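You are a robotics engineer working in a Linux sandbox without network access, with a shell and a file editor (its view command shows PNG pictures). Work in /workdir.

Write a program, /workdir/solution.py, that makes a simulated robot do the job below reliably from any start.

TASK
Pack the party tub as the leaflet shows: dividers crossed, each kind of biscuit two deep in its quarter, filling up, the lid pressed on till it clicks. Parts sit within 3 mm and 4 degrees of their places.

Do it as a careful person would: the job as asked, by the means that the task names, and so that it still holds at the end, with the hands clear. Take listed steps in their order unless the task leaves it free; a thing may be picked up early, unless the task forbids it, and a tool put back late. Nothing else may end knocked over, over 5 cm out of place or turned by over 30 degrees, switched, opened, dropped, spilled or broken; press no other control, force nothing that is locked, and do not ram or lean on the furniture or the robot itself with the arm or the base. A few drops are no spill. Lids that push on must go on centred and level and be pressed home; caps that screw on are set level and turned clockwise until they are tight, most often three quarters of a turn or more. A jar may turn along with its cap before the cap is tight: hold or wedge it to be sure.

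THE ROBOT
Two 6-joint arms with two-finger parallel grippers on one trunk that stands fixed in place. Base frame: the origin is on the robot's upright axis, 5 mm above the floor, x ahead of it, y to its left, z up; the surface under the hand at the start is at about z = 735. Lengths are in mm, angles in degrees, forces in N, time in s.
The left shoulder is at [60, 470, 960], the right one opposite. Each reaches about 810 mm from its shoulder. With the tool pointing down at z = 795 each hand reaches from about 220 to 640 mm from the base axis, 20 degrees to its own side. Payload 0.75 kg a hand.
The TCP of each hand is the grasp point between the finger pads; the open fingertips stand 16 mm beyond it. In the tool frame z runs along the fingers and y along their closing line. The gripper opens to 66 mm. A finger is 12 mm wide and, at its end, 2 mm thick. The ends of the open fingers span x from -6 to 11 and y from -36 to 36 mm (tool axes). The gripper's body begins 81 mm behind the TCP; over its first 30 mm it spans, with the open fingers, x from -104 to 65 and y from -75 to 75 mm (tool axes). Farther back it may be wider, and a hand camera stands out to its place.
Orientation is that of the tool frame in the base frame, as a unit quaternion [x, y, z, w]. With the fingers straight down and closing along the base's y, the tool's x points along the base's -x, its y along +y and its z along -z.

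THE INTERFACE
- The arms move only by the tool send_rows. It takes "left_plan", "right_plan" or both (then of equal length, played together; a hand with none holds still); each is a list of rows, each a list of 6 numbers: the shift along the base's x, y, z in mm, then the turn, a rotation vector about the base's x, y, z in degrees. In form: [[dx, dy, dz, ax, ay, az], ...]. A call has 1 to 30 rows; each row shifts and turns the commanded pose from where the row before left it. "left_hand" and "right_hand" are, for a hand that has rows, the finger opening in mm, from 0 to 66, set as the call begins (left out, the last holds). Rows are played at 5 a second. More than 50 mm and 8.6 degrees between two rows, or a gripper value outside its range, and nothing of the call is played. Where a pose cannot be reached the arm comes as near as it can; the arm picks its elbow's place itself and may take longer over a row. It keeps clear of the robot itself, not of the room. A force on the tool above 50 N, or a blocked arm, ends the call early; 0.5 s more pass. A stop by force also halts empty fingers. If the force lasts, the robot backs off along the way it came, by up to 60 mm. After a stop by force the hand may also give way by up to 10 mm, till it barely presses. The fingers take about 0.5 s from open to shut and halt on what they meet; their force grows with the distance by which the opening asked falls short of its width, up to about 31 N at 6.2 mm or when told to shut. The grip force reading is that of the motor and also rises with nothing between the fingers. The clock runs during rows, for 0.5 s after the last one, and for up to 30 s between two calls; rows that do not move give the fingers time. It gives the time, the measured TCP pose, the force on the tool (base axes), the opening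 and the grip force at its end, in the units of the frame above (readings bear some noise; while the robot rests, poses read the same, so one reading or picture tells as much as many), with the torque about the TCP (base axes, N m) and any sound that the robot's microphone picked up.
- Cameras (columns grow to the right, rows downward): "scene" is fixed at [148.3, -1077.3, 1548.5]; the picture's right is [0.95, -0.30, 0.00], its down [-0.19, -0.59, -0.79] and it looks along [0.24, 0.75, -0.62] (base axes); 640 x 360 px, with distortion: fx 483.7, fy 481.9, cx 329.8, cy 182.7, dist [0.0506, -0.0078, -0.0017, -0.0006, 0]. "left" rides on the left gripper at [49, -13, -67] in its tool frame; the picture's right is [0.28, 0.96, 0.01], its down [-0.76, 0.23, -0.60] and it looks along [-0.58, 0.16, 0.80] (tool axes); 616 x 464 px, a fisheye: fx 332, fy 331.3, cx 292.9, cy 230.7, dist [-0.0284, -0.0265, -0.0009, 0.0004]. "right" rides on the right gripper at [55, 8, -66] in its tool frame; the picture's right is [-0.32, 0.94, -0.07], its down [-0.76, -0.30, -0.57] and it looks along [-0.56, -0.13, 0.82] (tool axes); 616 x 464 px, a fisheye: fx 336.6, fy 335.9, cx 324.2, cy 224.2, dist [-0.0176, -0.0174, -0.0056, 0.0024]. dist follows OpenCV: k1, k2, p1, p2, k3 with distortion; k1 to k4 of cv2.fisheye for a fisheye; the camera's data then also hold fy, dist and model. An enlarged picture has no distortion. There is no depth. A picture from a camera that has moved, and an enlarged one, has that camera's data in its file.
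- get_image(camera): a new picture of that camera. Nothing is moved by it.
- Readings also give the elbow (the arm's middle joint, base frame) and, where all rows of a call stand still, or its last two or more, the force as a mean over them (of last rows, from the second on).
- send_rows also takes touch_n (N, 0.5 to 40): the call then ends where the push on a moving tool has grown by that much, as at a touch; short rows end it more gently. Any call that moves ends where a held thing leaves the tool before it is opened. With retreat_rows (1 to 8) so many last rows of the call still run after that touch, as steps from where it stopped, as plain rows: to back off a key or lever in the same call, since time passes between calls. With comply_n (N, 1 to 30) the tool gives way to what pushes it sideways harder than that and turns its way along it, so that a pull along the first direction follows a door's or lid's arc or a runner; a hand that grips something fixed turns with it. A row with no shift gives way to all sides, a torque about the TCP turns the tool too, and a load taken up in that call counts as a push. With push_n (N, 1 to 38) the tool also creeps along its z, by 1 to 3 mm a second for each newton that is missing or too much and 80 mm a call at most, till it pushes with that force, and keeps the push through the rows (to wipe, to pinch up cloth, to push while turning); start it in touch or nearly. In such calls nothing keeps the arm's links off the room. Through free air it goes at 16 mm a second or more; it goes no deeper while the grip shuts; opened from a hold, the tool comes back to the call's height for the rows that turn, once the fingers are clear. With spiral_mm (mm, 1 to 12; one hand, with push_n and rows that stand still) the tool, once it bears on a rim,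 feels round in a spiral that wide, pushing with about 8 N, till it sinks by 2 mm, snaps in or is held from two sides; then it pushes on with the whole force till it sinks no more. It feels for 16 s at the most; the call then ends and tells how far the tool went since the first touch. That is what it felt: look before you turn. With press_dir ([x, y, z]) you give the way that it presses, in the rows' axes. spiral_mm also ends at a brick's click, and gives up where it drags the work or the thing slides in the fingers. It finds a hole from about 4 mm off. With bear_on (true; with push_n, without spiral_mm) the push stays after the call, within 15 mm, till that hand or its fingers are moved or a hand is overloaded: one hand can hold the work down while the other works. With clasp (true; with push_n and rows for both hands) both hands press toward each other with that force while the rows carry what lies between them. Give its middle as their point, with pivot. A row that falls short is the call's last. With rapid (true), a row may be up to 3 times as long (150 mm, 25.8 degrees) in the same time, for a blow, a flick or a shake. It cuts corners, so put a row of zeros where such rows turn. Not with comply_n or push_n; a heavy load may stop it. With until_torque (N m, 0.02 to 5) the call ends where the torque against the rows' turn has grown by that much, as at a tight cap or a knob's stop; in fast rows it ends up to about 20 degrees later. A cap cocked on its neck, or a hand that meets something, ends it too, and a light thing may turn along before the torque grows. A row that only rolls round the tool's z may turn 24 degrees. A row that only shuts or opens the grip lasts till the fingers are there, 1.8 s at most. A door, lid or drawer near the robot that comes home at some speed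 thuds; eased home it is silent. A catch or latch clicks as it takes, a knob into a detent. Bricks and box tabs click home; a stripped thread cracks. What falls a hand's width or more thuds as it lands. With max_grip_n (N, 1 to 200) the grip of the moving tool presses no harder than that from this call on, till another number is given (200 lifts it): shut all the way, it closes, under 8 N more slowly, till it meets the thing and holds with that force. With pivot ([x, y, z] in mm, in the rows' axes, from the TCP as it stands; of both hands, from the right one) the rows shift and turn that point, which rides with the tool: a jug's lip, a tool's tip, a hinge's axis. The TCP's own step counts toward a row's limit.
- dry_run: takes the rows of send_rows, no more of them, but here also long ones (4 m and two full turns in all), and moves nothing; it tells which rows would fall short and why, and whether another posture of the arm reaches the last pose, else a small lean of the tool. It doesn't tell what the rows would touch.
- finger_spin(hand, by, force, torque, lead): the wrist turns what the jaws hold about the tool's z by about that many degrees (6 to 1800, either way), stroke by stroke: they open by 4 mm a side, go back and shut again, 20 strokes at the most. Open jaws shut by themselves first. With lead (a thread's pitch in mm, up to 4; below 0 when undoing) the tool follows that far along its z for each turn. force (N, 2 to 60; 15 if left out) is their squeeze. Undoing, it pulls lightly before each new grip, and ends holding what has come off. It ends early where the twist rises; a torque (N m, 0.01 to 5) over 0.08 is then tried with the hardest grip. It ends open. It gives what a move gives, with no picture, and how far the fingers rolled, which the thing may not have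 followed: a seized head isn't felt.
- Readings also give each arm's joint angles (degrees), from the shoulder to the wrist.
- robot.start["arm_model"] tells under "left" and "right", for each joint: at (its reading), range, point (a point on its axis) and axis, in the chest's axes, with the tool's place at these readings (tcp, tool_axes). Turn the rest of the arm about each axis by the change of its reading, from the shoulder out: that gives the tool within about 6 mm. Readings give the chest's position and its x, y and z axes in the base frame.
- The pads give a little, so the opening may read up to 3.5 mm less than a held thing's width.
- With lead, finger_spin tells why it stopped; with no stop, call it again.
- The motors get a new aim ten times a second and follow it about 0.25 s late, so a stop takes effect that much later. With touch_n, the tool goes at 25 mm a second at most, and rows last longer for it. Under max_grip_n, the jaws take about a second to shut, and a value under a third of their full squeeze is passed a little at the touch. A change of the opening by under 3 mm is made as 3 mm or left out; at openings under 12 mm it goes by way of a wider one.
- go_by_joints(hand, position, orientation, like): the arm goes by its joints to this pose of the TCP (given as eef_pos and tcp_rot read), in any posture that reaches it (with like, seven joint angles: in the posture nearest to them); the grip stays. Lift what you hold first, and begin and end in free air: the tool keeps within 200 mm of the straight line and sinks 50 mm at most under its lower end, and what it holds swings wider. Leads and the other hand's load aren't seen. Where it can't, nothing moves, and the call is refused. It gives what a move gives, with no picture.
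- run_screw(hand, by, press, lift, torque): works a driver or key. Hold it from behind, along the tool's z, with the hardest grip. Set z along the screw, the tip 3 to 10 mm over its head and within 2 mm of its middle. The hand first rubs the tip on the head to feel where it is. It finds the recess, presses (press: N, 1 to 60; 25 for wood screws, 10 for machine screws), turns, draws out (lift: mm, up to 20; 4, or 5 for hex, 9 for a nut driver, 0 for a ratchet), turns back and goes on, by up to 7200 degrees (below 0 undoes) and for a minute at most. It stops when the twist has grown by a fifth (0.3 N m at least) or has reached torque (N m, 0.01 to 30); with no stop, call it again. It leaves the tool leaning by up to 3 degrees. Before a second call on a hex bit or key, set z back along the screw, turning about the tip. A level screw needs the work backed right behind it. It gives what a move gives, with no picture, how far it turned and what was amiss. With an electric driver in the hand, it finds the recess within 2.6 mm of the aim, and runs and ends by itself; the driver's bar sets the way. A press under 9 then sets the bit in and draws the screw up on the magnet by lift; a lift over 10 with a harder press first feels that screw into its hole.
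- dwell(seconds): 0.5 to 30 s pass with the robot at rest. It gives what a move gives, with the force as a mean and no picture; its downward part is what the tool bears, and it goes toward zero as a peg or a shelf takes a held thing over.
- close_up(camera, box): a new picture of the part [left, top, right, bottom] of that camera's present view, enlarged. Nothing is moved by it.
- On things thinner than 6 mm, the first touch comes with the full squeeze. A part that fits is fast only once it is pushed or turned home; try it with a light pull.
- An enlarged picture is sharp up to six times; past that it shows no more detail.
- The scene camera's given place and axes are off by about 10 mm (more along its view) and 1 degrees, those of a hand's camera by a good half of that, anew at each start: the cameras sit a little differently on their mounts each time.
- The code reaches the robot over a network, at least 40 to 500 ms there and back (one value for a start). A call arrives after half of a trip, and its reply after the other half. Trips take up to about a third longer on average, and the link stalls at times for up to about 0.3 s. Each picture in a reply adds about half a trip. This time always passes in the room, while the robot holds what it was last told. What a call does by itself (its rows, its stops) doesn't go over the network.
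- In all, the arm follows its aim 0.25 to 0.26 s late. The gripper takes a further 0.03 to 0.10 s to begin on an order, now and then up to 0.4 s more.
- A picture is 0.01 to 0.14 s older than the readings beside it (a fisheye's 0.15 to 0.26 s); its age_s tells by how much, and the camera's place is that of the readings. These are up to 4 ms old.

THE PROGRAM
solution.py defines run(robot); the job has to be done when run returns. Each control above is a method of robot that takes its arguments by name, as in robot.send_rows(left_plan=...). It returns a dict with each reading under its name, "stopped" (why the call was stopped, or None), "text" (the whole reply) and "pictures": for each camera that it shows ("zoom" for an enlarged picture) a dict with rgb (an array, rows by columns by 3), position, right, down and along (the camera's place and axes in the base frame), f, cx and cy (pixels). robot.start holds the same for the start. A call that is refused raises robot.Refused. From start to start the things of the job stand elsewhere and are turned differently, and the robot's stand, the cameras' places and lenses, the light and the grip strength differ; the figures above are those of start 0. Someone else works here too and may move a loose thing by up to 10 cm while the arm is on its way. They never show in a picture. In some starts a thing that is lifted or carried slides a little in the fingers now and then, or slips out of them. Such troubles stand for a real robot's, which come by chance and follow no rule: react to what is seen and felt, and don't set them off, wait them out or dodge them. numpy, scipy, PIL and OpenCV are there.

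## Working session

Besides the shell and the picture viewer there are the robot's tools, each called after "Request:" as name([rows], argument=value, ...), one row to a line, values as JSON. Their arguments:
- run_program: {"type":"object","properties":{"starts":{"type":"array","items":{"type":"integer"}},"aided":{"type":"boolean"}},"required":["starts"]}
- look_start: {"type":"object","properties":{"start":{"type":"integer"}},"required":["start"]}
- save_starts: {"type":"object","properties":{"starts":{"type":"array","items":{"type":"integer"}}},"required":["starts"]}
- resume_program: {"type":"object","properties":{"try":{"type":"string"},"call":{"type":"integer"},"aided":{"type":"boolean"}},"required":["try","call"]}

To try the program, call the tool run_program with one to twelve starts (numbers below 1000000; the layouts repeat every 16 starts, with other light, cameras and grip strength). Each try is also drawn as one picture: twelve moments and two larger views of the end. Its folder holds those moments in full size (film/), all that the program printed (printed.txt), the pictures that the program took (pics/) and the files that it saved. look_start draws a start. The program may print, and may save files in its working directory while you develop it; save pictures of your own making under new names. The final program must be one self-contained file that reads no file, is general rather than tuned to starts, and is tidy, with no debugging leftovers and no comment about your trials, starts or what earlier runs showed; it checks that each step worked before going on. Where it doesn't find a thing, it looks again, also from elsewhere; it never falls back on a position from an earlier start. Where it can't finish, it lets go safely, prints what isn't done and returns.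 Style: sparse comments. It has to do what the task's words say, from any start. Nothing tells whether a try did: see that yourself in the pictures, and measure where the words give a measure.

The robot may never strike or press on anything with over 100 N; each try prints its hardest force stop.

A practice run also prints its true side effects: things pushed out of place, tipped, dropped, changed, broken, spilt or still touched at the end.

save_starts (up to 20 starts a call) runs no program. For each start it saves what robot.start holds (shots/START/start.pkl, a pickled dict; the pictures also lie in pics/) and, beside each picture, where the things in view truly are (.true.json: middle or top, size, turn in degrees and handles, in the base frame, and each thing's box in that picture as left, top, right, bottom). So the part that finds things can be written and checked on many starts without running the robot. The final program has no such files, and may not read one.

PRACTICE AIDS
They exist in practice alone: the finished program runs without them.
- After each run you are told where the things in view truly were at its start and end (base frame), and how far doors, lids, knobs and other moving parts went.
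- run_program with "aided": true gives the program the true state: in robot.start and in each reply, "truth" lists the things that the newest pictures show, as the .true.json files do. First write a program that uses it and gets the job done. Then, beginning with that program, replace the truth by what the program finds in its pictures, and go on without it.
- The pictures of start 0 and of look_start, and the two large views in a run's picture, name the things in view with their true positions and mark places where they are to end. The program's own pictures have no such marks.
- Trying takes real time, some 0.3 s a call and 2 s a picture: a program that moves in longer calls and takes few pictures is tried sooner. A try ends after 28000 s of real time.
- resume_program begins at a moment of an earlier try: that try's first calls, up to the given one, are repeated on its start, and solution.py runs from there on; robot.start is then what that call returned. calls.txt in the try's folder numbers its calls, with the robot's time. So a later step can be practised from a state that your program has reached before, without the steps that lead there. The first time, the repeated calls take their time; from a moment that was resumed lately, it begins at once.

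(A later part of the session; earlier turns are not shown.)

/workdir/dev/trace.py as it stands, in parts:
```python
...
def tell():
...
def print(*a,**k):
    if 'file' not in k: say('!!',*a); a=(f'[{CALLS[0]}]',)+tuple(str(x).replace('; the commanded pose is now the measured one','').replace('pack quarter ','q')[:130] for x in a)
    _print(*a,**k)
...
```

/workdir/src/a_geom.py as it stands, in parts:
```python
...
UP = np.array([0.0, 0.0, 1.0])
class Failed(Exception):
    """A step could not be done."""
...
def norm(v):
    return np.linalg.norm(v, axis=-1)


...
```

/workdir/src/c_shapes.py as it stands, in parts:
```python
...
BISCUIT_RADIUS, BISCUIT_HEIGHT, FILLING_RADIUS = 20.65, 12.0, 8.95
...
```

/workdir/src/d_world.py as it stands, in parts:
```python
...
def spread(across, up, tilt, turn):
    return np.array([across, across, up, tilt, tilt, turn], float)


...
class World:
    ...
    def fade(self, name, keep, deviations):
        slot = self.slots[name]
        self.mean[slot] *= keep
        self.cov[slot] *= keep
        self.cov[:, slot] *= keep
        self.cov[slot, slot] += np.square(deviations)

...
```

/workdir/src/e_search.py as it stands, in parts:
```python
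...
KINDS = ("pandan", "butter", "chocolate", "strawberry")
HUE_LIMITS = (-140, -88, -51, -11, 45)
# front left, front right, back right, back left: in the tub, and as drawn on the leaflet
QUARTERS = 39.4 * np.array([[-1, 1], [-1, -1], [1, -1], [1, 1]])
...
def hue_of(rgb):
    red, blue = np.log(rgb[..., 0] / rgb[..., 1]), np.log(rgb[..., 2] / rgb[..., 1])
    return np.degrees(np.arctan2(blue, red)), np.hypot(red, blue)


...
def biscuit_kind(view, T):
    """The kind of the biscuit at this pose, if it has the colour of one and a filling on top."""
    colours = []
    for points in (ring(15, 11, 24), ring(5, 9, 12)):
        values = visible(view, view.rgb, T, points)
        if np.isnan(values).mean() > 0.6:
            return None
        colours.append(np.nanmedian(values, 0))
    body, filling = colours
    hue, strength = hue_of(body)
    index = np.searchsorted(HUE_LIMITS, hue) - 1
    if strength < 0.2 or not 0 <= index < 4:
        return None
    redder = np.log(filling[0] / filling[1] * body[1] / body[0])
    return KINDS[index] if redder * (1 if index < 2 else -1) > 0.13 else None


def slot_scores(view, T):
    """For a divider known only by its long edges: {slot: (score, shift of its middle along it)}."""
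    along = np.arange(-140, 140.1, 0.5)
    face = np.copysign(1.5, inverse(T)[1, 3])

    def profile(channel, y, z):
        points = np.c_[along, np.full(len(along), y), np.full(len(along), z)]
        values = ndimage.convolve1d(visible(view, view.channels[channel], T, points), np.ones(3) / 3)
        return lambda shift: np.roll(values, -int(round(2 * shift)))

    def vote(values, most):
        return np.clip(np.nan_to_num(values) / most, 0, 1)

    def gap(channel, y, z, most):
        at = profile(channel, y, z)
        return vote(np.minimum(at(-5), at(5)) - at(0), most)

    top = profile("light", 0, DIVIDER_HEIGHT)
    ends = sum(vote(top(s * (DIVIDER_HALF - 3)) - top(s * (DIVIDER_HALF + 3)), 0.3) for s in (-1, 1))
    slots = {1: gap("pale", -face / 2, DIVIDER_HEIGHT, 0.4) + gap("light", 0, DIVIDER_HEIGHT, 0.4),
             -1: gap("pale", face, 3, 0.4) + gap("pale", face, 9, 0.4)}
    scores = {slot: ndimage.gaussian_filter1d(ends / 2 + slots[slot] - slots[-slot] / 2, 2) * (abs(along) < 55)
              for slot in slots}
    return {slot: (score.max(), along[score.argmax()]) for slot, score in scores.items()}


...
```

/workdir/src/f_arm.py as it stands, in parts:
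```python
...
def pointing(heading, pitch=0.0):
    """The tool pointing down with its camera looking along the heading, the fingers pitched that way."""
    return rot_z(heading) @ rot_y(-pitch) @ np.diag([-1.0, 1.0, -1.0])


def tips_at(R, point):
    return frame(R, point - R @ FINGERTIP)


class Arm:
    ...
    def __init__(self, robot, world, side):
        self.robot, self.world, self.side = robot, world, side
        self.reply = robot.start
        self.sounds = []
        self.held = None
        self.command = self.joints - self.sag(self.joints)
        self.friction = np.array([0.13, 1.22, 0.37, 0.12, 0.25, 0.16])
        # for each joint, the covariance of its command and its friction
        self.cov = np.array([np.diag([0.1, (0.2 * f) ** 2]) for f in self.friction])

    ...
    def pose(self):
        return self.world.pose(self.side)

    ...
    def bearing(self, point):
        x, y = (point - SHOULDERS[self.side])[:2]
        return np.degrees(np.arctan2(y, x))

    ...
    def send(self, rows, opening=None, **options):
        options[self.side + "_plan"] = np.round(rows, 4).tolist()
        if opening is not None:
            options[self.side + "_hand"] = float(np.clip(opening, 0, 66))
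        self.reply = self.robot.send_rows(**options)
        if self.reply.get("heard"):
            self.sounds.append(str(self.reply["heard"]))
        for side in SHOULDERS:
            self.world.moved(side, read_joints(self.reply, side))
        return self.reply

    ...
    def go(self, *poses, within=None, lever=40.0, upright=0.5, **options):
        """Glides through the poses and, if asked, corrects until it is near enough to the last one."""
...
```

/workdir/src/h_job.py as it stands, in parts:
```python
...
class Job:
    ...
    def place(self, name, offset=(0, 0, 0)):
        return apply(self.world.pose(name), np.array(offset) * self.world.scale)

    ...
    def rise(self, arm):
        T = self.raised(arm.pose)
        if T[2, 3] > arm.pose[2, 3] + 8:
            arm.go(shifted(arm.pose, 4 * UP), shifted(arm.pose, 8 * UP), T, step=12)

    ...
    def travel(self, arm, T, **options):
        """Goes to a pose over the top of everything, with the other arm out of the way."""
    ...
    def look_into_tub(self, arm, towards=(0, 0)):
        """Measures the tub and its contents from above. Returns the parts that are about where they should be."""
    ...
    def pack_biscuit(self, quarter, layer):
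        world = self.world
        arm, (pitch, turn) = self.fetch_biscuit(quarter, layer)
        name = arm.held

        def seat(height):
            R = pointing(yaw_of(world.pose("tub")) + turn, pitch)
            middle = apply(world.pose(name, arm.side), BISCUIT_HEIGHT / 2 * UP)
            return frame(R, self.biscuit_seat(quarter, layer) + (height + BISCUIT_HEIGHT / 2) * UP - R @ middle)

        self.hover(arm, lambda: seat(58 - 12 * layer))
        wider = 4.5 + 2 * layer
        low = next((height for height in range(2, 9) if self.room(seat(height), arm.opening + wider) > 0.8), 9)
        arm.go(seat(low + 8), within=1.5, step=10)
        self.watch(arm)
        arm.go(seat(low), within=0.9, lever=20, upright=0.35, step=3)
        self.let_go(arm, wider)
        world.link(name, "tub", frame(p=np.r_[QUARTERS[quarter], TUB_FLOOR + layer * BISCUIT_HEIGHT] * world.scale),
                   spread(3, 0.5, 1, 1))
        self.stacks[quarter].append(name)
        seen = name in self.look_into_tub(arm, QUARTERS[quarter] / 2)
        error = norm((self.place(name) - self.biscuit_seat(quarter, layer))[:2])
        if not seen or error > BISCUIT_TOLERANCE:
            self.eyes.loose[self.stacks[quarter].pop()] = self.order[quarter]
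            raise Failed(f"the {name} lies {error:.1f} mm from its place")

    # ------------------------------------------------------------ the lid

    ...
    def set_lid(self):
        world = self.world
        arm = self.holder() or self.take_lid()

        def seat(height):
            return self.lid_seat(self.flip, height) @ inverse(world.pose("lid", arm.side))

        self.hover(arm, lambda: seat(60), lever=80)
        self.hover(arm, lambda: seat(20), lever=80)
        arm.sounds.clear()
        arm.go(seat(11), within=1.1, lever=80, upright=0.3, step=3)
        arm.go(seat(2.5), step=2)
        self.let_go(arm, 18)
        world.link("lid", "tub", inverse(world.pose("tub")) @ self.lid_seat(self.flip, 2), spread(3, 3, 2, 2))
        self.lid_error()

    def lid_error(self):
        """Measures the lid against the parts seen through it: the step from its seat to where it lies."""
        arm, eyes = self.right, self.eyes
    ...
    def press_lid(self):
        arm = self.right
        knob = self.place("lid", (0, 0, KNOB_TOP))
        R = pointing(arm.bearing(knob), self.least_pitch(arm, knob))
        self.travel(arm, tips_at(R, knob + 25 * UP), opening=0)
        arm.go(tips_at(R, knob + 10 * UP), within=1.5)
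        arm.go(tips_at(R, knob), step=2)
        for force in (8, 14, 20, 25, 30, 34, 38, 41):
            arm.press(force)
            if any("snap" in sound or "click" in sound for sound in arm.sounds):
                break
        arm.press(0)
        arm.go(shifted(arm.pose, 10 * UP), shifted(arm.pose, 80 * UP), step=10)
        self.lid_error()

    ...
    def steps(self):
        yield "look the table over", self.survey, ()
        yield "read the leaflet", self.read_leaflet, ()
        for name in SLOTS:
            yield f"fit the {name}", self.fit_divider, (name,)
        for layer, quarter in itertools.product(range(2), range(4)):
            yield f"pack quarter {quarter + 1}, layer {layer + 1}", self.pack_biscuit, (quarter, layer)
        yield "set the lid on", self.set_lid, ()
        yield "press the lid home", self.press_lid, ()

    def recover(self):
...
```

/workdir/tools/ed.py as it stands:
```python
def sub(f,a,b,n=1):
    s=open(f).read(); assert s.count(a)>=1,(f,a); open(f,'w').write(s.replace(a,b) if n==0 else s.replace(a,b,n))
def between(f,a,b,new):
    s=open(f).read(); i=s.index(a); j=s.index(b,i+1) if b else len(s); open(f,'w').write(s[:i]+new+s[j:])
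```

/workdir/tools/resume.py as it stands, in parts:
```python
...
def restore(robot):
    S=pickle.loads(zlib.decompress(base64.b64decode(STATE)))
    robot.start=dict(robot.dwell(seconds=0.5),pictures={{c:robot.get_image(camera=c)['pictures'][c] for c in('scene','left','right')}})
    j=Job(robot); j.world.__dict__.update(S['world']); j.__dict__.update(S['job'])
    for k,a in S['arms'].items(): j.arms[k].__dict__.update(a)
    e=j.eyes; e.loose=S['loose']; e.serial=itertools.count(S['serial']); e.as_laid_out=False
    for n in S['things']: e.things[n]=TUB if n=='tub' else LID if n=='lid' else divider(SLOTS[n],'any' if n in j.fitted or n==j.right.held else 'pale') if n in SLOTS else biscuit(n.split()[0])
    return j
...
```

```bash
cd /workdir && cat dev/trace.py tools/resume.py tools/build.sh tools/score.py tools/moved.py dev/lib.py; ls runs | tail -30; df -h . | tail -1
```

```text
# ======== development tracing (never part of the final file)
import pickle, os, time, traceback
np.set_printoptions(precision=1, suppress=True, linewidth=200, floatmode='fixed')
LOG=[]; TXT=open('trace.txt','w'); CALLS=[0]; TRUTH={}
def say(*a): print(f'[{CALLS[0]}]',*a,file=TXT,flush=True)
class Spy:
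    def __init__(s,r):
        s._r=r; s.start=r.start; s.Refused=r.Refused; LOG.append(('start',{},r.start)); TRUTH['now']=TRUTH['start']=r.start.get('truth')
    def __getattr__(s,n):
        def f(**k):
            r=getattr(s._r,n)(**k); CALLS[0]+=1
            q=dict(r)
            if q.get('pictures'): q['pictures']={c:{a:(cv2.imencode('.png',b)[1] if a=='rgb' else b) for a,b in p.items()} for c,p in r['pictures'].items()}
            LOG.append((n,k,q))
            if r.get('truth'): TRUTH['now']=r['truth']
            if r.get('stopped'): say('STOPPED',r['stopped'])
            for a in r:
                if 'sound' in a or 'hear' in a: say('SOUND',a,r[a])
            return r
        return f
VIEWS=[]
_v0=View.__init__
def _v(s,p,c):
    _v0(s,p,c); s.call=CALLS[0]; s.im=np.ascontiguousarray(np.clip(s.rgb[...,::-1]*200,0,255).astype(np.uint8)); VIEWS.append((s.call,c,s.im)); cv2.putText(s.im,f'{s.call}',(5,s.im.shape[0]-8),0,.8,(0,255,255),2)
View.__init__=_v
def _dots(im,uv,col,r=1):
    for u in np.reshape(uv,(-1,2)):
        if abs(u).max()<3000: cv2.circle(im,tuple(int(round(a*8)) for a in u),int(r*8),col,-1,cv2.LINE_AA,3)
_f0=World.fit
QUIET=[0]
def _show(view,name,f):
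    say(f'   fit {view.camera[:5]} {name} n{f.count}/{f.seen.sum()} share {f.share:.2f} surprise {f.surprise:.1f}')
    if name!='trial': uv=view.project(apply(f.pose,f.points)); _dots(view.im,uv[f.seen],(0,0,255)); _dots(view.im,uv[f.matched],(255,0,255))
def _f(s,view,name,shape,start=None,reach=None):
    f=_f0(s,view,name,shape,start,reach)
    if not QUIET[0]: _show(view,name,f)
    return f
World.fit=_f
_a0=World.accept
def _a(s,view,name,f):
    h=view.camera.split()[0]; h=h if h in SHOULDERS else 'right'
    b=s.pose(name,h); _a0(s,view,name,f); uv=view.project(apply(f.pose,f.points)); _dots(view.im,uv[f.seen],(0,0,255)); _dots(view.im,uv[f.matched],(0,255,0))
    say(f'      accept {name}: change in {h} frame',difference(s.pose(name,h),b),f'k {s.scale:.3f}')
World.accept=_a
_g0=Arm.go
def _g(s,*p,**k):
    n=CALLS[0]; _g0(s,*p,**k)
    if k.get('within'): say(f'   go {s.side} calls {CALLS[0]-n} err',difference(s.pose,p[-1]),'F',s.reply.get(s.side+'_mean force'))
Arm.go=_g
_p0=Arm.grip
def _p(s,*a,**k):
    o=_p0(s,*a,**k); say('   grip',a,k,'->',o,s.reply[s.side+'_grip_force']); return o
Arm.grip=_p
def _wrap(cls,n,show=False):
    f=getattr(cls,n)
    def g(s,*a,**k):
        if not show: say('==',n,*[getattr(x,'side',x) for x in a if isinstance(x,(str,int,Arm))])
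        r=f(s,*a,**k)
        if show: say('  ',n,'->',r)
        return r
    setattr(cls,n,g)
for _n in dir(Job):
    if _n.split('_')[0] in('survey','read','locate','find','take','fit','pass','pack','set','press','recover','hover','pick','check','nudge','draw','turn','stand','inspect','free','look','round'): _wrap(Job,_n)
for _n in('read_leaflet','identify_divider','notice_biscuits'): _wrap(Eyes,_n,True)
def _wf(n):
    f=globals()[n]
    def g(*a,**k):
        r=f(*a,**k); say('  ',n,'->',str(r).replace('np.float64','').replace('np.int64','').replace('np.float32','')); return r
    globals()[n]=g
_wf('slot_scores'); _wf('drawn_order')
def tell():
    T=TRUTH['now']
    tub=[t for t in T or [] if t['name']=='party tub']
    if not tub: return ''
    tub=tub[0]; k=tub['size'][0]/160; yaw=wrap(tub['yaw'],90); out=[]
    for t in T:
        p=(np.array(t['centre'])-tub['centre'])@rot_z(yaw); z=t['foot_top_z'][0]-tub['foot_top_z'][0]
        if abs(p[:2]).max()<90 and t['name'].endswith(' biscuit'): out.append(f"{t['name'][:2]} z{z:.0f} {p[:2]-np.sign(p[:2])*39.4*k} t{t['tilt']}")
    return '; '.join(out)
_l0=Job.look_into_tub
def _l(s,*a,**k):
    r=_l0(s,*a,**k); say('   TUB est','; '.join(f"{st[-1][:2]} {s.world.pose(st[-1],'tub')[:2,3]-q*s.world.scale}{'' if st[-1] in r else '?'}" for st,q in zip(s.stacks,QUARTERS) if st),'| true',tell()); return r
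Job.look_into_tub=_l
_c0=Job.close_on
def _c(s,arm,name,*a):
    say('   close_on',name,'tips in thing',apply(inverse(s.world.pose(name)),arm.tips),f'pitch {180-tilt_of(arm.pose):.0f}'); _c0(s,arm,name,*a)
Job.close_on=_c
_e0=Job.lid_error
def _e(s):
    r=_e0(s); T={t['name']:t for t in TRUTH['now'] or []}
    say('   LID est',r,'| true',*([np.subtract(T['tub lid']['centre'],T['party tub']['centre'])-[0,0,32.1*s.world.scale],wrap(T['tub lid']['yaw']-T['party tub']['yaw'],90),T['tub lid']['tilt']] if 'tub lid' in T and 'party tub' in T else [])); return r
Job.lid_error=_e
_h0=Eyes.track_held
def _h(s,view,arm):
    QUIET[0]=1; r=_h0(s,view,arm); QUIET[0]=0; say('   held',arm.held,r,'slide',s.world[arm.side+' grip']); return r
Eyes.track_held=_h
_t0=Eyes.track_tub
def _t(s,*a):
    QUIET[0]=1; r=_t0(s,*a); QUIET[0]=0; return r
Eyes.track_tub=_t
_b0=Eyes.believe
def _b(s,view,name,f,*a):
    if QUIET[0]: _show(view,name,f)
    return _b0(s,view,name,f,*a)
Eyes.believe=_b
_print=print
def print(*a,**k):
    if 'file' not in k: say('!!',*a); a=(f'[{CALLS[0]}]',)+tuple(str(x).replace('; the commanded pose is now the measured one','').replace('pack quarter ','q')[:130] for x in a)
    _print(*a,**k)
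_run=run
def run(robot):
    try: _run(Spy(robot))
    except Exception: traceback.print_exc(); say(traceback.format_exc())
    pickle.dump(LOG,open('log.pkl','wb'))
    pickle.dump([(n,c,cv2.imencode('.jpg',im,[1,92])[1]) for n,c,im in VIEWS],open('views.pkl','wb'))
import sys,base64,zlib; sys.path.insert(0,'/workdir/dev')
from replay import *
run,call=sys.argv[1],int(sys.argv[2]); G=module(run); R=Robot(run); R.L=R.L[:call+1]; J=[]; i0=G['Job'].__init__
def init(s,r): J.append(s); i0(s,r)
G['Job'].__init__=init; G['print']=lambda *a:None
try: G['run'](R)
except Out: pass
j=J[0]; assert R.n==call+1,R.n
S=dict(world=j.world.__dict__,arms={k:{a:b for a,b in arm.__dict__.items() if a not in('robot','world','reply')} for k,arm in j.arms.items()},
  job={a:b for a,b in j.__dict__.items() if a not in('world','arms','left','right','eyes')},loose=j.eyes.loose,things=list(j.eyes.things),serial=next(j.eyes.serial))
open('/workdir/dev/state.py','w').write(f'''
import pickle,base64,zlib
STATE={base64.b64encode(zlib.compress(pickle.dumps(S)))!r}
def restore(robot):
    S=pickle.loads(zlib.decompress(base64.b64decode(STATE)))
    robot.start=dict(robot.dwell(seconds=0.5),pictures={{c:robot.get_image(camera=c)['pictures'][c] for c in('scene','left','right')}})
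    j=Job(robot); j.world.__dict__.update(S['world']); j.__dict__.update(S['job'])
    for k,a in S['arms'].items(): j.arms[k].__dict__.update(a)
    e=j.eyes; e.loose=S['loose']; e.serial=itertools.count(S['serial']); e.as_laid_out=False
    for n in S['things']: e.things[n]=TUB if n=='tub' else LID if n=='lid' else divider(SLOTS[n],'any' if n in j.fitted or n==j.right.held else 'pale') if n in SLOTS else biscuit(n.split()[0])
    return j
''')
print(S['job']['stacks'],S['loose'],[a['held'] for a in S['arms'].values()])
#!/bin/bash
# build.sh [extra files...]  -> solution.py
cd /workdir; python3 - "$@" <<'P'
import sys,glob
open('solution.py','w').write('\n\n'.join(open(f).read() for f in sorted(glob.glob('src/*.py'))+sys.argv[1:]))
P
python3 -m py_compile solution.py && wc -l solution.py
# score.py run... : end state from the newest truth in each aided log, and what was placed when
import sys,pickle,numpy as np
def rz(a): a=np.radians(a); return np.array([[np.cos(a),-np.sin(a)],[np.sin(a),np.cos(a)]])
def state(T):
    tub=[t for t in T if t['name']=='party tub']
    if not tub: return ''
    tub=tub[0]; k=tub['size'][0]/160; yaw=(tub['yaw']+45)%90-45; out=[]
    for t in T:
        p=(np.array(t['centre'][:2])-tub['centre'][:2])@rz(yaw); z=t['foot_top_z'][0]-tub['foot_top_z'][0]
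        if abs(p).max()>90 or t is tub: continue
        if t['name'].endswith(' biscuit'): e=p-np.sign(p)*39.4*k; out.append(f"{t['name'][:2]}{'FB'[int(p[0]>0)]}{'RL'[int(p[1]>0)]} z{z:.0f} ({e[0]:.1f},{e[1]:.1f}){'!' if np.hypot(*e)>2.7 else ''}"+(f" tilt{t['tilt']}" if t['tilt']>1 else ''))
        elif 'divider' in t['name'] or 'lid' in t['name']: out.append(f"{t['name'][4:7]} z{z:.0f} ({p[0]:.1f},{p[1]:.1f}) y{(t['yaw']-yaw+45)%90-45:.0f} t{t['tilt']}")
    return '; '.join(out)
if __name__=='__main__':
    for run in sys.argv[1:]:
        L=pickle.load(open(f'/workdir/runs/{run}/log.pkl','rb'))
        T=[r['truth'] for _,_,r in L if r.get('truth') and r.get('pictures') and any(t['name']=='party tub' for t in r['truth'])]
        print(run,state(T[-1]))
# things that moved while no hand was at them (aided logs)
import sys,pickle,numpy as np
for run in sys.argv[1:]:
    try: L=pickle.load(open(f'/workdir/runs/{run}/log.pkl','rb'))
    except Exception: continue
    known=[]; hands=[]
    for n,(name,k,r) in enumerate(L):
        if 'left_eef_pos' in r: hands+= [(n,np.array(r[s+'_eef_pos'])) for s in('left','right')]
        T=[t for t in r.get('truth') or [] if any(s in t['name'] for s in ('tub','biscuit','board'))]
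        new=[]
        for t in T:
            m=[o for o in known if o['name']==t['name'] and np.linalg.norm(np.subtract(o['centre'],t['centre']))<6]
            if m: m[0].update(t,n=n)
            else: new.append(t)
        for t in new:
            same=[o for o in known if o['name']==t['name']]; m=[o for o in same if o['n']<n]
            cnt=2 if 'biscuit' in t['name'] and 'tray' not in t['name'] or 'divider' in t['name'] else 1
            if n==0 or len(same)<cnt or not m: known.append(dict(t,n=n)); continue
            near=lambda c,n0:min([np.linalg.norm(h-c) for i,h in hands if i>=n0-1] or [999])
            o=min(m,key=lambda o:min(near(o['centre'],o['n']),np.linalg.norm(np.subtract(o['centre'],t['centre']))+40))
            if near(t['centre'],o['n'])>45: print(run,o['n'],n,t['name'],o['centre'],'->',t['centre'],o['yaw'],t['yaw'],t['tilt'])
            o.update(t,n=n)
import sys,os,glob,json,pickle
sys.path.insert(0,'/workdir/tools'); sys.path.insert(0,'/workdir/dev')
from mont import mont
for _f in sorted(glob.glob('/workdir/src/*.py')): exec(compile(open(_f).read(),_f,'exec'))
np.set_printoptions(precision=2,suppress=True,linewidth=200,floatmode='fixed',sign=' ')
def picfiles(run): return sorted(glob.glob(f'{run}/pics/*.png'),key=lambda f:(int(f.split('/')[-1].split('_')[0]),f))
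def loadf(f): p=json.load(open(f[:-3]+'json')); p['rgb']=cv2.imread(f)[...,::-1]; return p
def load(run,n): return loadf(picfiles(run)[3+n])
def pics(run):
    L=[e for e in pickle.load(open(run+'/log.pkl','rb')) if e[0]=='pic']
    return [dict(i=i,cam=e[2],tag=e[3],r=e[5]) for i,e in enumerate(L)]
RUNS=sorted(glob.glob('/workdir/runs/009_*'))
def show(v): return np.ascontiguousarray(np.clip(v.rgb[...,::-1]*200,0,255).astype(np.uint8))
def dots(im,uv,col,r=1):
    for u in np.reshape(uv,(-1,2)):
        if abs(u).max()<3000: cv2.circle(im,tuple(int(round(a*8)) for a in u),int(r*8),col,-1,cv2.LINE_AA,3)
    return im
def drawfit(im,v,f):
    uv=v.project(apply(f.pose,f.points)); dots(im,uv[f.matched],(0,255,0)); dots(im,uv[f.seen&~f.matched],(0,0,255)); dots(im,uv[~f.seen],(255,0,0)); return im
def logpic(L,n,cam=None):
    P=L[n][2]['pictures']; p=dict(P[cam] if cam else list(P.values())[0])
    if p['rgb'].ndim<3: p['rgb']=cv2.imdecode(p['rgb'],1)
    return p
def getlog(run): return pickle.load(open(f'/workdir/runs/{run}/log.pkl','rb'))
class FakeArm:
    def __init__(s,side,o,h=None): s.side,s.opening,s.held=side,o,h
def revive(d):
    import copy
    w=World.__new__(World); w.__dict__.update(copy.deepcopy(d['world']))
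    e=Eyes.__new__(Eyes); e.world=w; e.arms={k:FakeArm(k,o,d['held'] if k==d['side'] else None) for k,o in d['opening'].items()}; e.things={'tub':TUB}; e.loose={}; e.as_laid_out=False; e.serial=itertools.count(100)
    p=dict(list(d['pic'].values())[0]); p['rgb']=cv2.imdecode(p['rgb'],1)
    return w,e,e.mask(View(p,d['side']))
def looks(pat='*'):
    for f in sorted(glob.glob(f'/workdir/data/looks_{pat}.pkl')):
        yield from pickle.load(open(f,'rb'))
009_start18
009_start19
009_start20
009_start23
009_start24
009_start26
009_start27
009_start29
010_start12
011_start12
012_start12
013_start4
013_start7
014_start0
014_start1
014_start2
014_start3
015_start0
017_start0
017_start3
017_start4
017_start5
017_start6
017_start7
018_start10
018_start11
018_start13
018_start14
018_start8
018_start9
/dev/vda        252G  3.9G   78G   5% /
```

```bash
cd /workdir && cat tools/ed.py dev/replay.py tools/tr.sh && python3 - <<'P'
import sys; sys.path.insert(0,'tools')
from ed import *
between('src/e_search.py','''    hue, strength = hue_of(body)
    index''','''def slot_scores''','''    hue, strength = hue_of(body)
    red, green, _ = np.log(filling / body)
    if strength < 0.18:
        return None
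    if green < -0.15 and -140 < hue < -48:
        return "pandan" if hue < -91 else "butter"
    if red > 0.55 and -70 < hue < 5:
        return "chocolate"
    return "strawberry" if green > 0.2 and -15 < hue < 45 else None


''')
sub('src/e_search.py','HUE_LIMITS = (-140, -88, -51, -11, 45)\n','')
P
sed -n 75,105p src/e_search.py
```

```text
def sub(f,a,b,n=1):
    s=open(f).read(); assert s.count(a)>=1,(f,a); open(f,'w').write(s.replace(a,b) if n==0 else s.replace(a,b,n))
def between(f,a,b,new):
    s=open(f).read(); i=s.index(a); j=s.index(b,i+1) if b else len(s); open(f,'w').write(s[:i]+new+s[j:])
# replays a logged run through that run's own solution.py (without the trace part)
import sys,pickle,cv2,numpy as np
np.set_printoptions(precision=1,suppress=True,linewidth=200,floatmode='fixed',sign=' ')
class Out(BaseException): pass
class Robot:
    class Refused(Exception): pass
    def __init__(s,run):
        s.L=pickle.load(open(f'/workdir/runs/{run}/log.pkl','rb')); s.start=s.L[0][2]; s.n=0; s.truth=s.start.get('truth')
    def __getattr__(s,name):
        def f(**k):
            s.n+=1
            if s.n>=len(s.L) or s.L[s.n][0]!=name: raise Out(f'diverged at {s.n}')
            r=dict(s.L[s.n][2])
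            if r.get('pictures'):
                r['pictures']={c:{a:(cv2.imdecode(b,1) if a=='rgb' else b) for a,b in p.items()} for c,p in r['pictures'].items()}
                new=r.get('truth') or []; s.truth=new+[t for t in s.truth or [] if t['name'] not in {u['name'] for u in new}]
            return r
        return f
def module(run,edit=lambda s:s):
    G={'__name__':'sol'}; exec(compile(edit(open(f'/workdir/runs/{run}/solution.py').read().split('# ======== development')[0]),'sol','exec'),G); return G
def true_in_tub(T,kind,guess):
    tub=[t for t in T if t['name']=='party tub'][0]; a=np.radians((tub['yaw']+45)%90-45); R=np.array([[np.cos(a),-np.sin(a)],[np.sin(a),np.cos(a)]])
    P=[np.r_[(np.array(t['centre'][:2])-tub['centre'][:2])@R,t['centre'][2]-tub['foot_top_z'][0]] for t in T if t['name'].startswith(kind)]
    return min(P,key=lambda p:np.linalg.norm(p-guess))
#!/bin/bash
# tr.sh run from to [pattern]
awk -F'[][]' -v a=$2 -v b=$3 '$2>=a && $2<=b' /workdir/runs/$1/trace.txt | grep -v "trial n" | grep -E "${4:-.}" | sed -E 's/ +/ /g; s/change in (right|left) frame//; s/ biscuit//g; s/surprise/s/; s/share //' | awk '/ accept /{sub(/^\[[0-9]+\] accept [^:]*:/,""); printf " =>%s", $0; next} {printf "\n%s", $0} END{print ""}' | cut -c1-${W:-190}
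    pixels = view.project(apply(T, points))
    values = sample(image, pixels)
    values[~(sample(view.hidden, pixels) < 0.5)] = np.nan
    return values


def biscuit_kind(view, T):
    """The kind of the biscuit at this pose, if it has the colour of one and a filling on top."""
    colours = []
    for points in (ring(15, 11, 24), ring(5, 9, 12)):
        values = visible(view, view.rgb, T, points)
        if np.isnan(values).mean() > 0.6:
            return None
        colours.append(np.nanmedian(values, 0))
    body, filling = colours
    hue, strength = hue_of(body)
    red, green, _ = np.log(filling / body)
    if strength < 0.18:
        return None
    if green < -0.15 and -140 < hue < -48:
        return "pandan" if hue < -91 else "butter"
    if red > 0.55 and -70 < hue < 5:
        return "chocolate"
    return "strawberry" if green > 0.2 and -15 < hue < 45 else None


def slot_scores(view, T):
    """For a divider known only by its long edges: {slot: (score, shift of its middle along it)}."""
    along = np.arange(-140, 140.1, 0.5)
    face = np.copysign(1.5, inverse(T)[1, 3])
```

```bash
cd /workdir && grep -l colours.npy dev/*.py tools/*.py | xargs tail -n 40
```

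```text
==> dev/n2.py <==
exec(open('/workdir/dev/lib.py').read())
out=[]
for d in looks():
    if d['caller'] not in('tour','take_biscuit','look_into_tub','free_spot') or d['n']>260: continue
    w,e,v=revive(d); off=np.zeros(3); tub=[t for t in d['truth'] if t['name']=='party tub']
    if tub: off=w.pose('tub')[:3,3]-[*tub[0]['centre'][:2],tub[0]['foot_top_z'][0]]
    B=[t for t in d['truth'] if t['name'].endswith(' biscuit')]
    for t in B:
        if t['tilt']>3 or t['centre'][2]>w.pose('table')[2,3]+35 or any(norm(np.subtract(u['centre'],t['centre'])[:2])<35 and u['centre'][2]>t['centre'][2]+5 for u in B): continue
        T=frame(p=np.array(t['centre'])+off-[0,0,6]); e.things['x']=biscuit(); w.link('x',None,T,spread(5,2,1,1)); f=e.refit(v,'x',T,8)
        if f.count<24 or f.share<0.7: continue
        c=[np.nanmedian(visible(v,v.rgb,f.pose,p),0) for p in (ring(15, 11, 24), ring(5, 9, 12))]
        if not np.isnan(c).any(): out.append((KINDS.index(t['name'].split()[0]),*c[0],*c[1],e.in_tub(T[:3,3])))
np.save('/workdir/data/colours.npy',out)

==> dev/n3.py <==
exec(open('/workdir/dev/lib.py').read())
A=np.load('/workdir/data/colours.npy')
for i,k in enumerate(KINDS):
    B=A[A[:,0]==i]; b,f=B[:,1:4],B[:,4:7]; h,s=hue_of(b); P=lambda x:np.percentile(x,[0,1,50,99,100])
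    print(k,len(B),'hue',P(h).round(),'str',P(s),'\n  max',P(b.max(1)),'redder',P(np.log(f[:,0]/f[:,1]*b[:,1]/b[:,0])),'\n  fill G',P(np.log(f[:,1]/b[:,1])),'fill R',P(np.log(f[:,0]/b[:,0])),np.median(b,0))
```

```bash
cd /workdir && time python3 tools/resume.py 018_start9 144 && cat > dev/x.py <<'P'
def run(robot):
    j=restore(robot); arm=j.right; w=j.world
    j.look_into_tub(arm); print(tell())
    name=j.stacks[0][-1]
    for depth,d in ((1.5,(8,0)),(2.5,(0,8)),(2.5,(-8,0)),(3.5,(0,-8)),(3.5,(8,8))):
        top=j.place(name,BISCUIT_HEIGHT*UP); R=pointing(arm.bearing(top),0)
        d=w.pose('tub')[:3,:3]@[*d,0]
        j.travel(arm,tips_at(R,top+45*UP),opening=0)
        arm.go(tips_at(R,top+7*UP),within=1.2,upright=1,step=8)
        f0=arm.reply['right_mean force']
        arm.go(tips_at(R,top-depth*UP),step=1.5)
        print('depth',depth,d,'tips',arm.tips-top,'F',f0,arm.reply['right_mean force'])
        arm.go(tips_at(R,top+d-depth*UP),step=2)
        print('   tips',arm.tips-top,'F',arm.reply['right_mean force'])
        j.rise(arm); w.fade(name,1.0,spread(6,0,0,0))
        j.look_into_tub(arm,QUARTERS[0]/2); print('   ',tell())
P
tools/build.sh dev/state.py dev/x.py dev/trace.py
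```

```text
[['butter biscuit 5'], ['strawberry biscuit 8'], [], []] {'pandan biscuit 1': 'pandan', 'strawberry biscuit 2': 'strawberry', 'chocolate biscuit 3': 'chocolate', 'butter biscuit 4': 'butter', 'chocolate biscuit 6': 'chocolate', 'pandan biscuit 7': 'pandan'} [None, None]
1841 solution.py
real	0m19.037s
user	0m18.701s
sys	0m0.351s
```

Request:
resume_program(try="018_start9", call=144, aided=true)

```text
start 9: the program ran to its end; ended at 396 s after 46 calls; force stops 0; side effects: none; picture: runs/019_start9/film.png
truly, at the start (base frame, mm): party tub middle [402.0, -206.0, 764.0], turned -97.0 degrees; tub divider middle [371.0, -567.0, 766.0], turned 152.0 degrees; tub divider middle [324.0, -623.0, 766.0], turned 147.0 degrees; pandan biscuit middle [329.0, 52.0, 751.0], turned 169.0 degrees; pandan biscuit middle [407.0, 26.0, 751.0], turned -172.0 degrees; chocolate biscuit middle [412.0, 161.0, 751.0], turned -118.0 degrees; chocolate biscuit middle [391.0, 99.0, 751.0], turned -76.0 degrees; strawberry biscuit middle [315.0, -16.0, 751.0], turned -77.0 degrees; strawberry biscuit middle [390.0, -29.0, 751.0], turned -101.0 degrees; butter biscuit middle [351.0, 171.0, 751.0], turned -87.0 degrees; butter biscuit middle [338.0, 115.0, 751.0], turned 59.0 degrees; tub lid middle [405.0, -463.0, 765.0], turned -25.0 degrees; biscuit tray middle [364.0, 70.0, 746.0], turned -97.0 degrees; middle bearing block middle [577.0, 158.0, 761.0], turned -87.0 degrees; lower bearing block middle [542.0, 215.0, 750.0], turned -114.0 degrees; lower bearing block middle [519.0, 293.0, 750.0], turned -41.0 degrees
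truly, at the end (base frame, mm): party tub middle [402.0, -208.0, 764.0], turned -97.0 degrees; tub divider middle [402.0, -207.0, 762.0], turned -97.0 degrees; tub divider middle [402.0, -207.0, 762.0], turned 173.0 degrees; pandan biscuit middle [329.0, 52.0, 751.0], turned 169.0 degrees; pandan biscuit middle [407.0, 26.0, 751.0], turned -172.0 degrees; chocolate biscuit middle [412.0, 161.0, 751.0], turned -118.0 degrees; chocolate biscuit middle [391.0, 99.0, 751.0], turned -76.0 degrees; strawberry biscuit middle [357.0, -241.0, 751.0], turned -138.0 degrees; strawberry biscuit middle [390.0, -29.0, 751.0], turned -101.0 degrees; butter biscuit middle [351.0, 172.0, 751.0], turned -87.0 degrees; butter biscuit middle [379.0, -152.0, 751.0], turned 174.0 degrees; tub lid middle [405.0, -463.0, 765.0], turned -25.0 degrees; biscuit tray middle [364.0, 70.0, 746.0], turned -97.0 degrees; handwheel roller middle [515.0, 632.0, 776.0], turned -41.0 degrees; lower bearing block middle [519.0, 293.0, 750.0], turned -41.0 degrees; lid board middle [404.0, -506.0, 751.0], turned -118.0 degrees
[6] st z4 [-0.5  1.0] t0; bu z4 [1.0 0.5] t0
[9] depth 1.5 [ 7.9 -1.0 -0.0] tips [ 0.4 -0.2  0.3] F [0.36, 1.44, 4.63] [2.65, 1.55, 8.74]
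[10]    tips [7.0 0.4 0.2] F [-10.44, -8.33, 6.72]
[13]     st z4 [-1.5  0.9] t0; bu z4 [4.9 2.0] t0
[18] depth 2.5 [1.0 7.9 0.0] tips [1.4 0.9 0.1] F [-1.07, -0.98, 3.73] [1.07, 0.02, 8.43]
[19]    tips [3.6 7.6 0.2] F [-8.66, -10.7, 7.88]
[22]     st z4 [-1.5  0.9] t0; bu z4 [7.0 9.3] t0
[26] depth 2.5 [-7.9  1.0  0.0] tips [0.7 0.5 0.3] F [0.42, -0.39, -6.73] [-2.86, -3.4, 8.28]
[27]    tips [-5.5  1.7  0.8] F [10.19, 9.16, -2.95]
[30]     st z4 [-1.5  0.9] t0; bu z4 [1.9 9.7] t0
[34] depth 3.5 [-1.0 -7.9 -0.0] tips [0.0 0.6 0.2] F [-8.97, -8.18, 2.37] [1.66, 1.8, 10.71]
[35]    tips [ 0.1 -4.6  0.4] F [7.71, 10.38, -2.11]
[38]     st z4 [-1.5  0.9] t0; bu z4 [2.5 4.7] t0
[42] depth 3.5 [ 8.9  6.9 -0.0] tips [ 0.6  0.5 -0.2] F [-0.63, -1.45, -7.57] [1.96, 2.13, 11.19]
[43]    tips [ 9.9  8.1 -0.2] F [-10.48, -9.59, 7.81]
[46]     st z4 [-1.5  0.9] t0; bu z4 [ 9.5 13.6] t0
```

```bash
cd /workdir && cat > dev/x.py <<'P'
def run(robot):
    j=restore(robot); arm=j.right; w=j.world
    j.look_into_tub(arm); print(tell())
    for q,depth in ((0,6),(1,10)):
        name=j.stacks[q][-1]
        top=j.place(name,BISCUIT_HEIGHT*UP); R=pointing(arm.bearing(top),0)
        j.travel(arm,tips_at(R,top+45*UP),opening=0)
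        arm.go(tips_at(R,top+7*UP),within=1.2,upright=1,step=8)
        f0=arm.reply['right_mean force']
        arm.go(tips_at(R,top-depth*UP),step=1.5)
        print(name,'depth',depth,'tips',arm.tips-top,'F',f0,arm.reply['right_mean force'])
        j.rise(arm)
    j.look_into_tub(arm); print(tell())
P
tools/build.sh dev/state.py dev/x.py dev/trace.py
```

```text
1838 solution.py
```

Request:
resume_program(try="018_start9", call=144, aided=true)

```text
start 9: the program ran to its end; ended at 339 s after 17 calls; force stops 0; side effects: biscuit strawberry broken; picture: runs/020_start9/film.png
truly, at the start (base frame, mm): party tub middle [402.0, -206.0, 764.0], turned -97.0 degrees; tub divider middle [371.0, -567.0, 766.0], turned 152.0 degrees; tub divider middle [324.0, -623.0, 766.0], turned 147.0 degrees; pandan biscuit middle [329.0, 52.0, 751.0], turned 169.0 degrees; pandan biscuit middle [407.0, 26.0, 751.0], turned -172.0 degrees; chocolate biscuit middle [412.0, 161.0, 751.0], turned -118.0 degrees; chocolate biscuit middle [391.0, 99.0, 751.0], turned -76.0 degrees; strawberry biscuit middle [315.0, -16.0, 751.0], turned -77.0 degrees; strawberry biscuit middle [390.0, -29.0, 751.0], turned -101.0 degrees; butter biscuit middle [351.0, 171.0, 751.0], turned -87.0 degrees; butter biscuit middle [338.0, 115.0, 751.0], turned 59.0 degrees; tub lid middle [405.0, -463.0, 765.0], turned -25.0 degrees; biscuit tray middle [364.0, 70.0, 746.0], turned -97.0 degrees; middle bearing block middle [577.0, 158.0, 761.0], turned -87.0 degrees; lower bearing block middle [542.0, 215.0, 750.0], turned -114.0 degrees; lower bearing block middle [519.0, 293.0, 750.0], turned -41.0 degrees
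truly, at the end (base frame, mm): party tub middle [402.0, -208.0, 764.0], turned -97.0 degrees; tub divider middle [402.0, -208.0, 762.0], turned -97.0 degrees; tub divider middle [402.0, -207.0, 762.0], turned 173.0 degrees; pandan biscuit middle [329.0, 52.0, 751.0], turned 169.0 degrees; pandan biscuit middle [407.0, 26.0, 751.0], turned -172.0 degrees; chocolate biscuit middle [412.0, 161.0, 751.0], turned -118.0 degrees; chocolate biscuit middle [391.0, 99.0, 751.0], turned -76.0 degrees; strawberry biscuit middle [359.0, -240.0, 749.0], turned -137.0 degrees; strawberry biscuit middle [390.0, -29.0, 751.0], turned -101.0 degrees; butter biscuit middle [351.0, 172.0, 751.0], turned -87.0 degrees; butter biscuit middle [369.0, -164.0, 751.0], turned 174.0 degrees; tub lid middle [405.0, -463.0, 765.0], turned -25.0 degrees; biscuit tray middle [364.0, 70.0, 746.0], turned -97.0 degrees; handwheel roller middle [515.0, 632.0, 776.0], turned -41.0 degrees; lid board middle [404.0, -506.0, 751.0], turned -118.0 degrees; lower bearing block middle [519.0, 293.0, 750.0], turned -41.0 degrees
[6] st z4 [-0.5  1.0] t0; bu z4 [1.0 0.5] t0
[10] butter biscuit 5 depth 6 tips [-0.1  0.1 -0.8] F [2.11, 1.55, -7.26] [-10.25, -7.86, 14.62]
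[14] strawberry biscuit 8 depth 10 tips [ 0.4  0.0 -5.0] F [2.25, 1.0, 4.88] [-2.09, -1.31, 17.71]
[17] st z2 [0.4 2.2] t0; bu z4 [1.0 0.5] t0
```

```bash
cd /workdir
python3 - <<'P'
import sys; sys.path.insert(0,'tools')
from ed import *
f='src/h_job.py'
sub(f,'''spread(3, 3, 2, 2))
        self.lid_error()
''','''spread(3, 3, 2, 2))
        error = self.lid_error()
        if norm(error[:2]) > 2.5 or abs(error[3:]).max() > 2:
            raise Failed("the lid lies askew on the tub")
''')
sub(f,'''            if any("snap" in sound or "click" in sound for sound in arm.sounds):
                break
''','''            if arm.clicked:
                break
''')
sub(f,'''step=10)
        self.lid_error()
''','''step=10)
        if not arm.clicked:
            raise Failed("the lid did not click")

    def close_tub(self):
        self.set_lid()
        for attempt in range(2):
            try:
                return self.press_lid()
            except Failed:
                if attempt:
                    raise
                self.lid_error()
''')
sub(f,'''        yield "set the lid on", self.set_lid, ()
        yield "press the lid home", self.press_lid, ()
''','''        yield "press the lid on", self.close_tub, ()
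''')
sub(f,'arm.sounds.clear()','arm.clicked = False')
f='src/f_arm.py'
sub(f,'self.sounds = []','self.clicked = False')
sub(f,'''        if self.reply.get("heard"):
            self.sounds.append(str(self.reply["heard"]))
''','''        self.clicked |= any(word in str(self.reply.get("heard")) for word in ("snap", "click"))
''')
P
tools/build.sh dev/trace.py
```

```text
1821 solution.py
```

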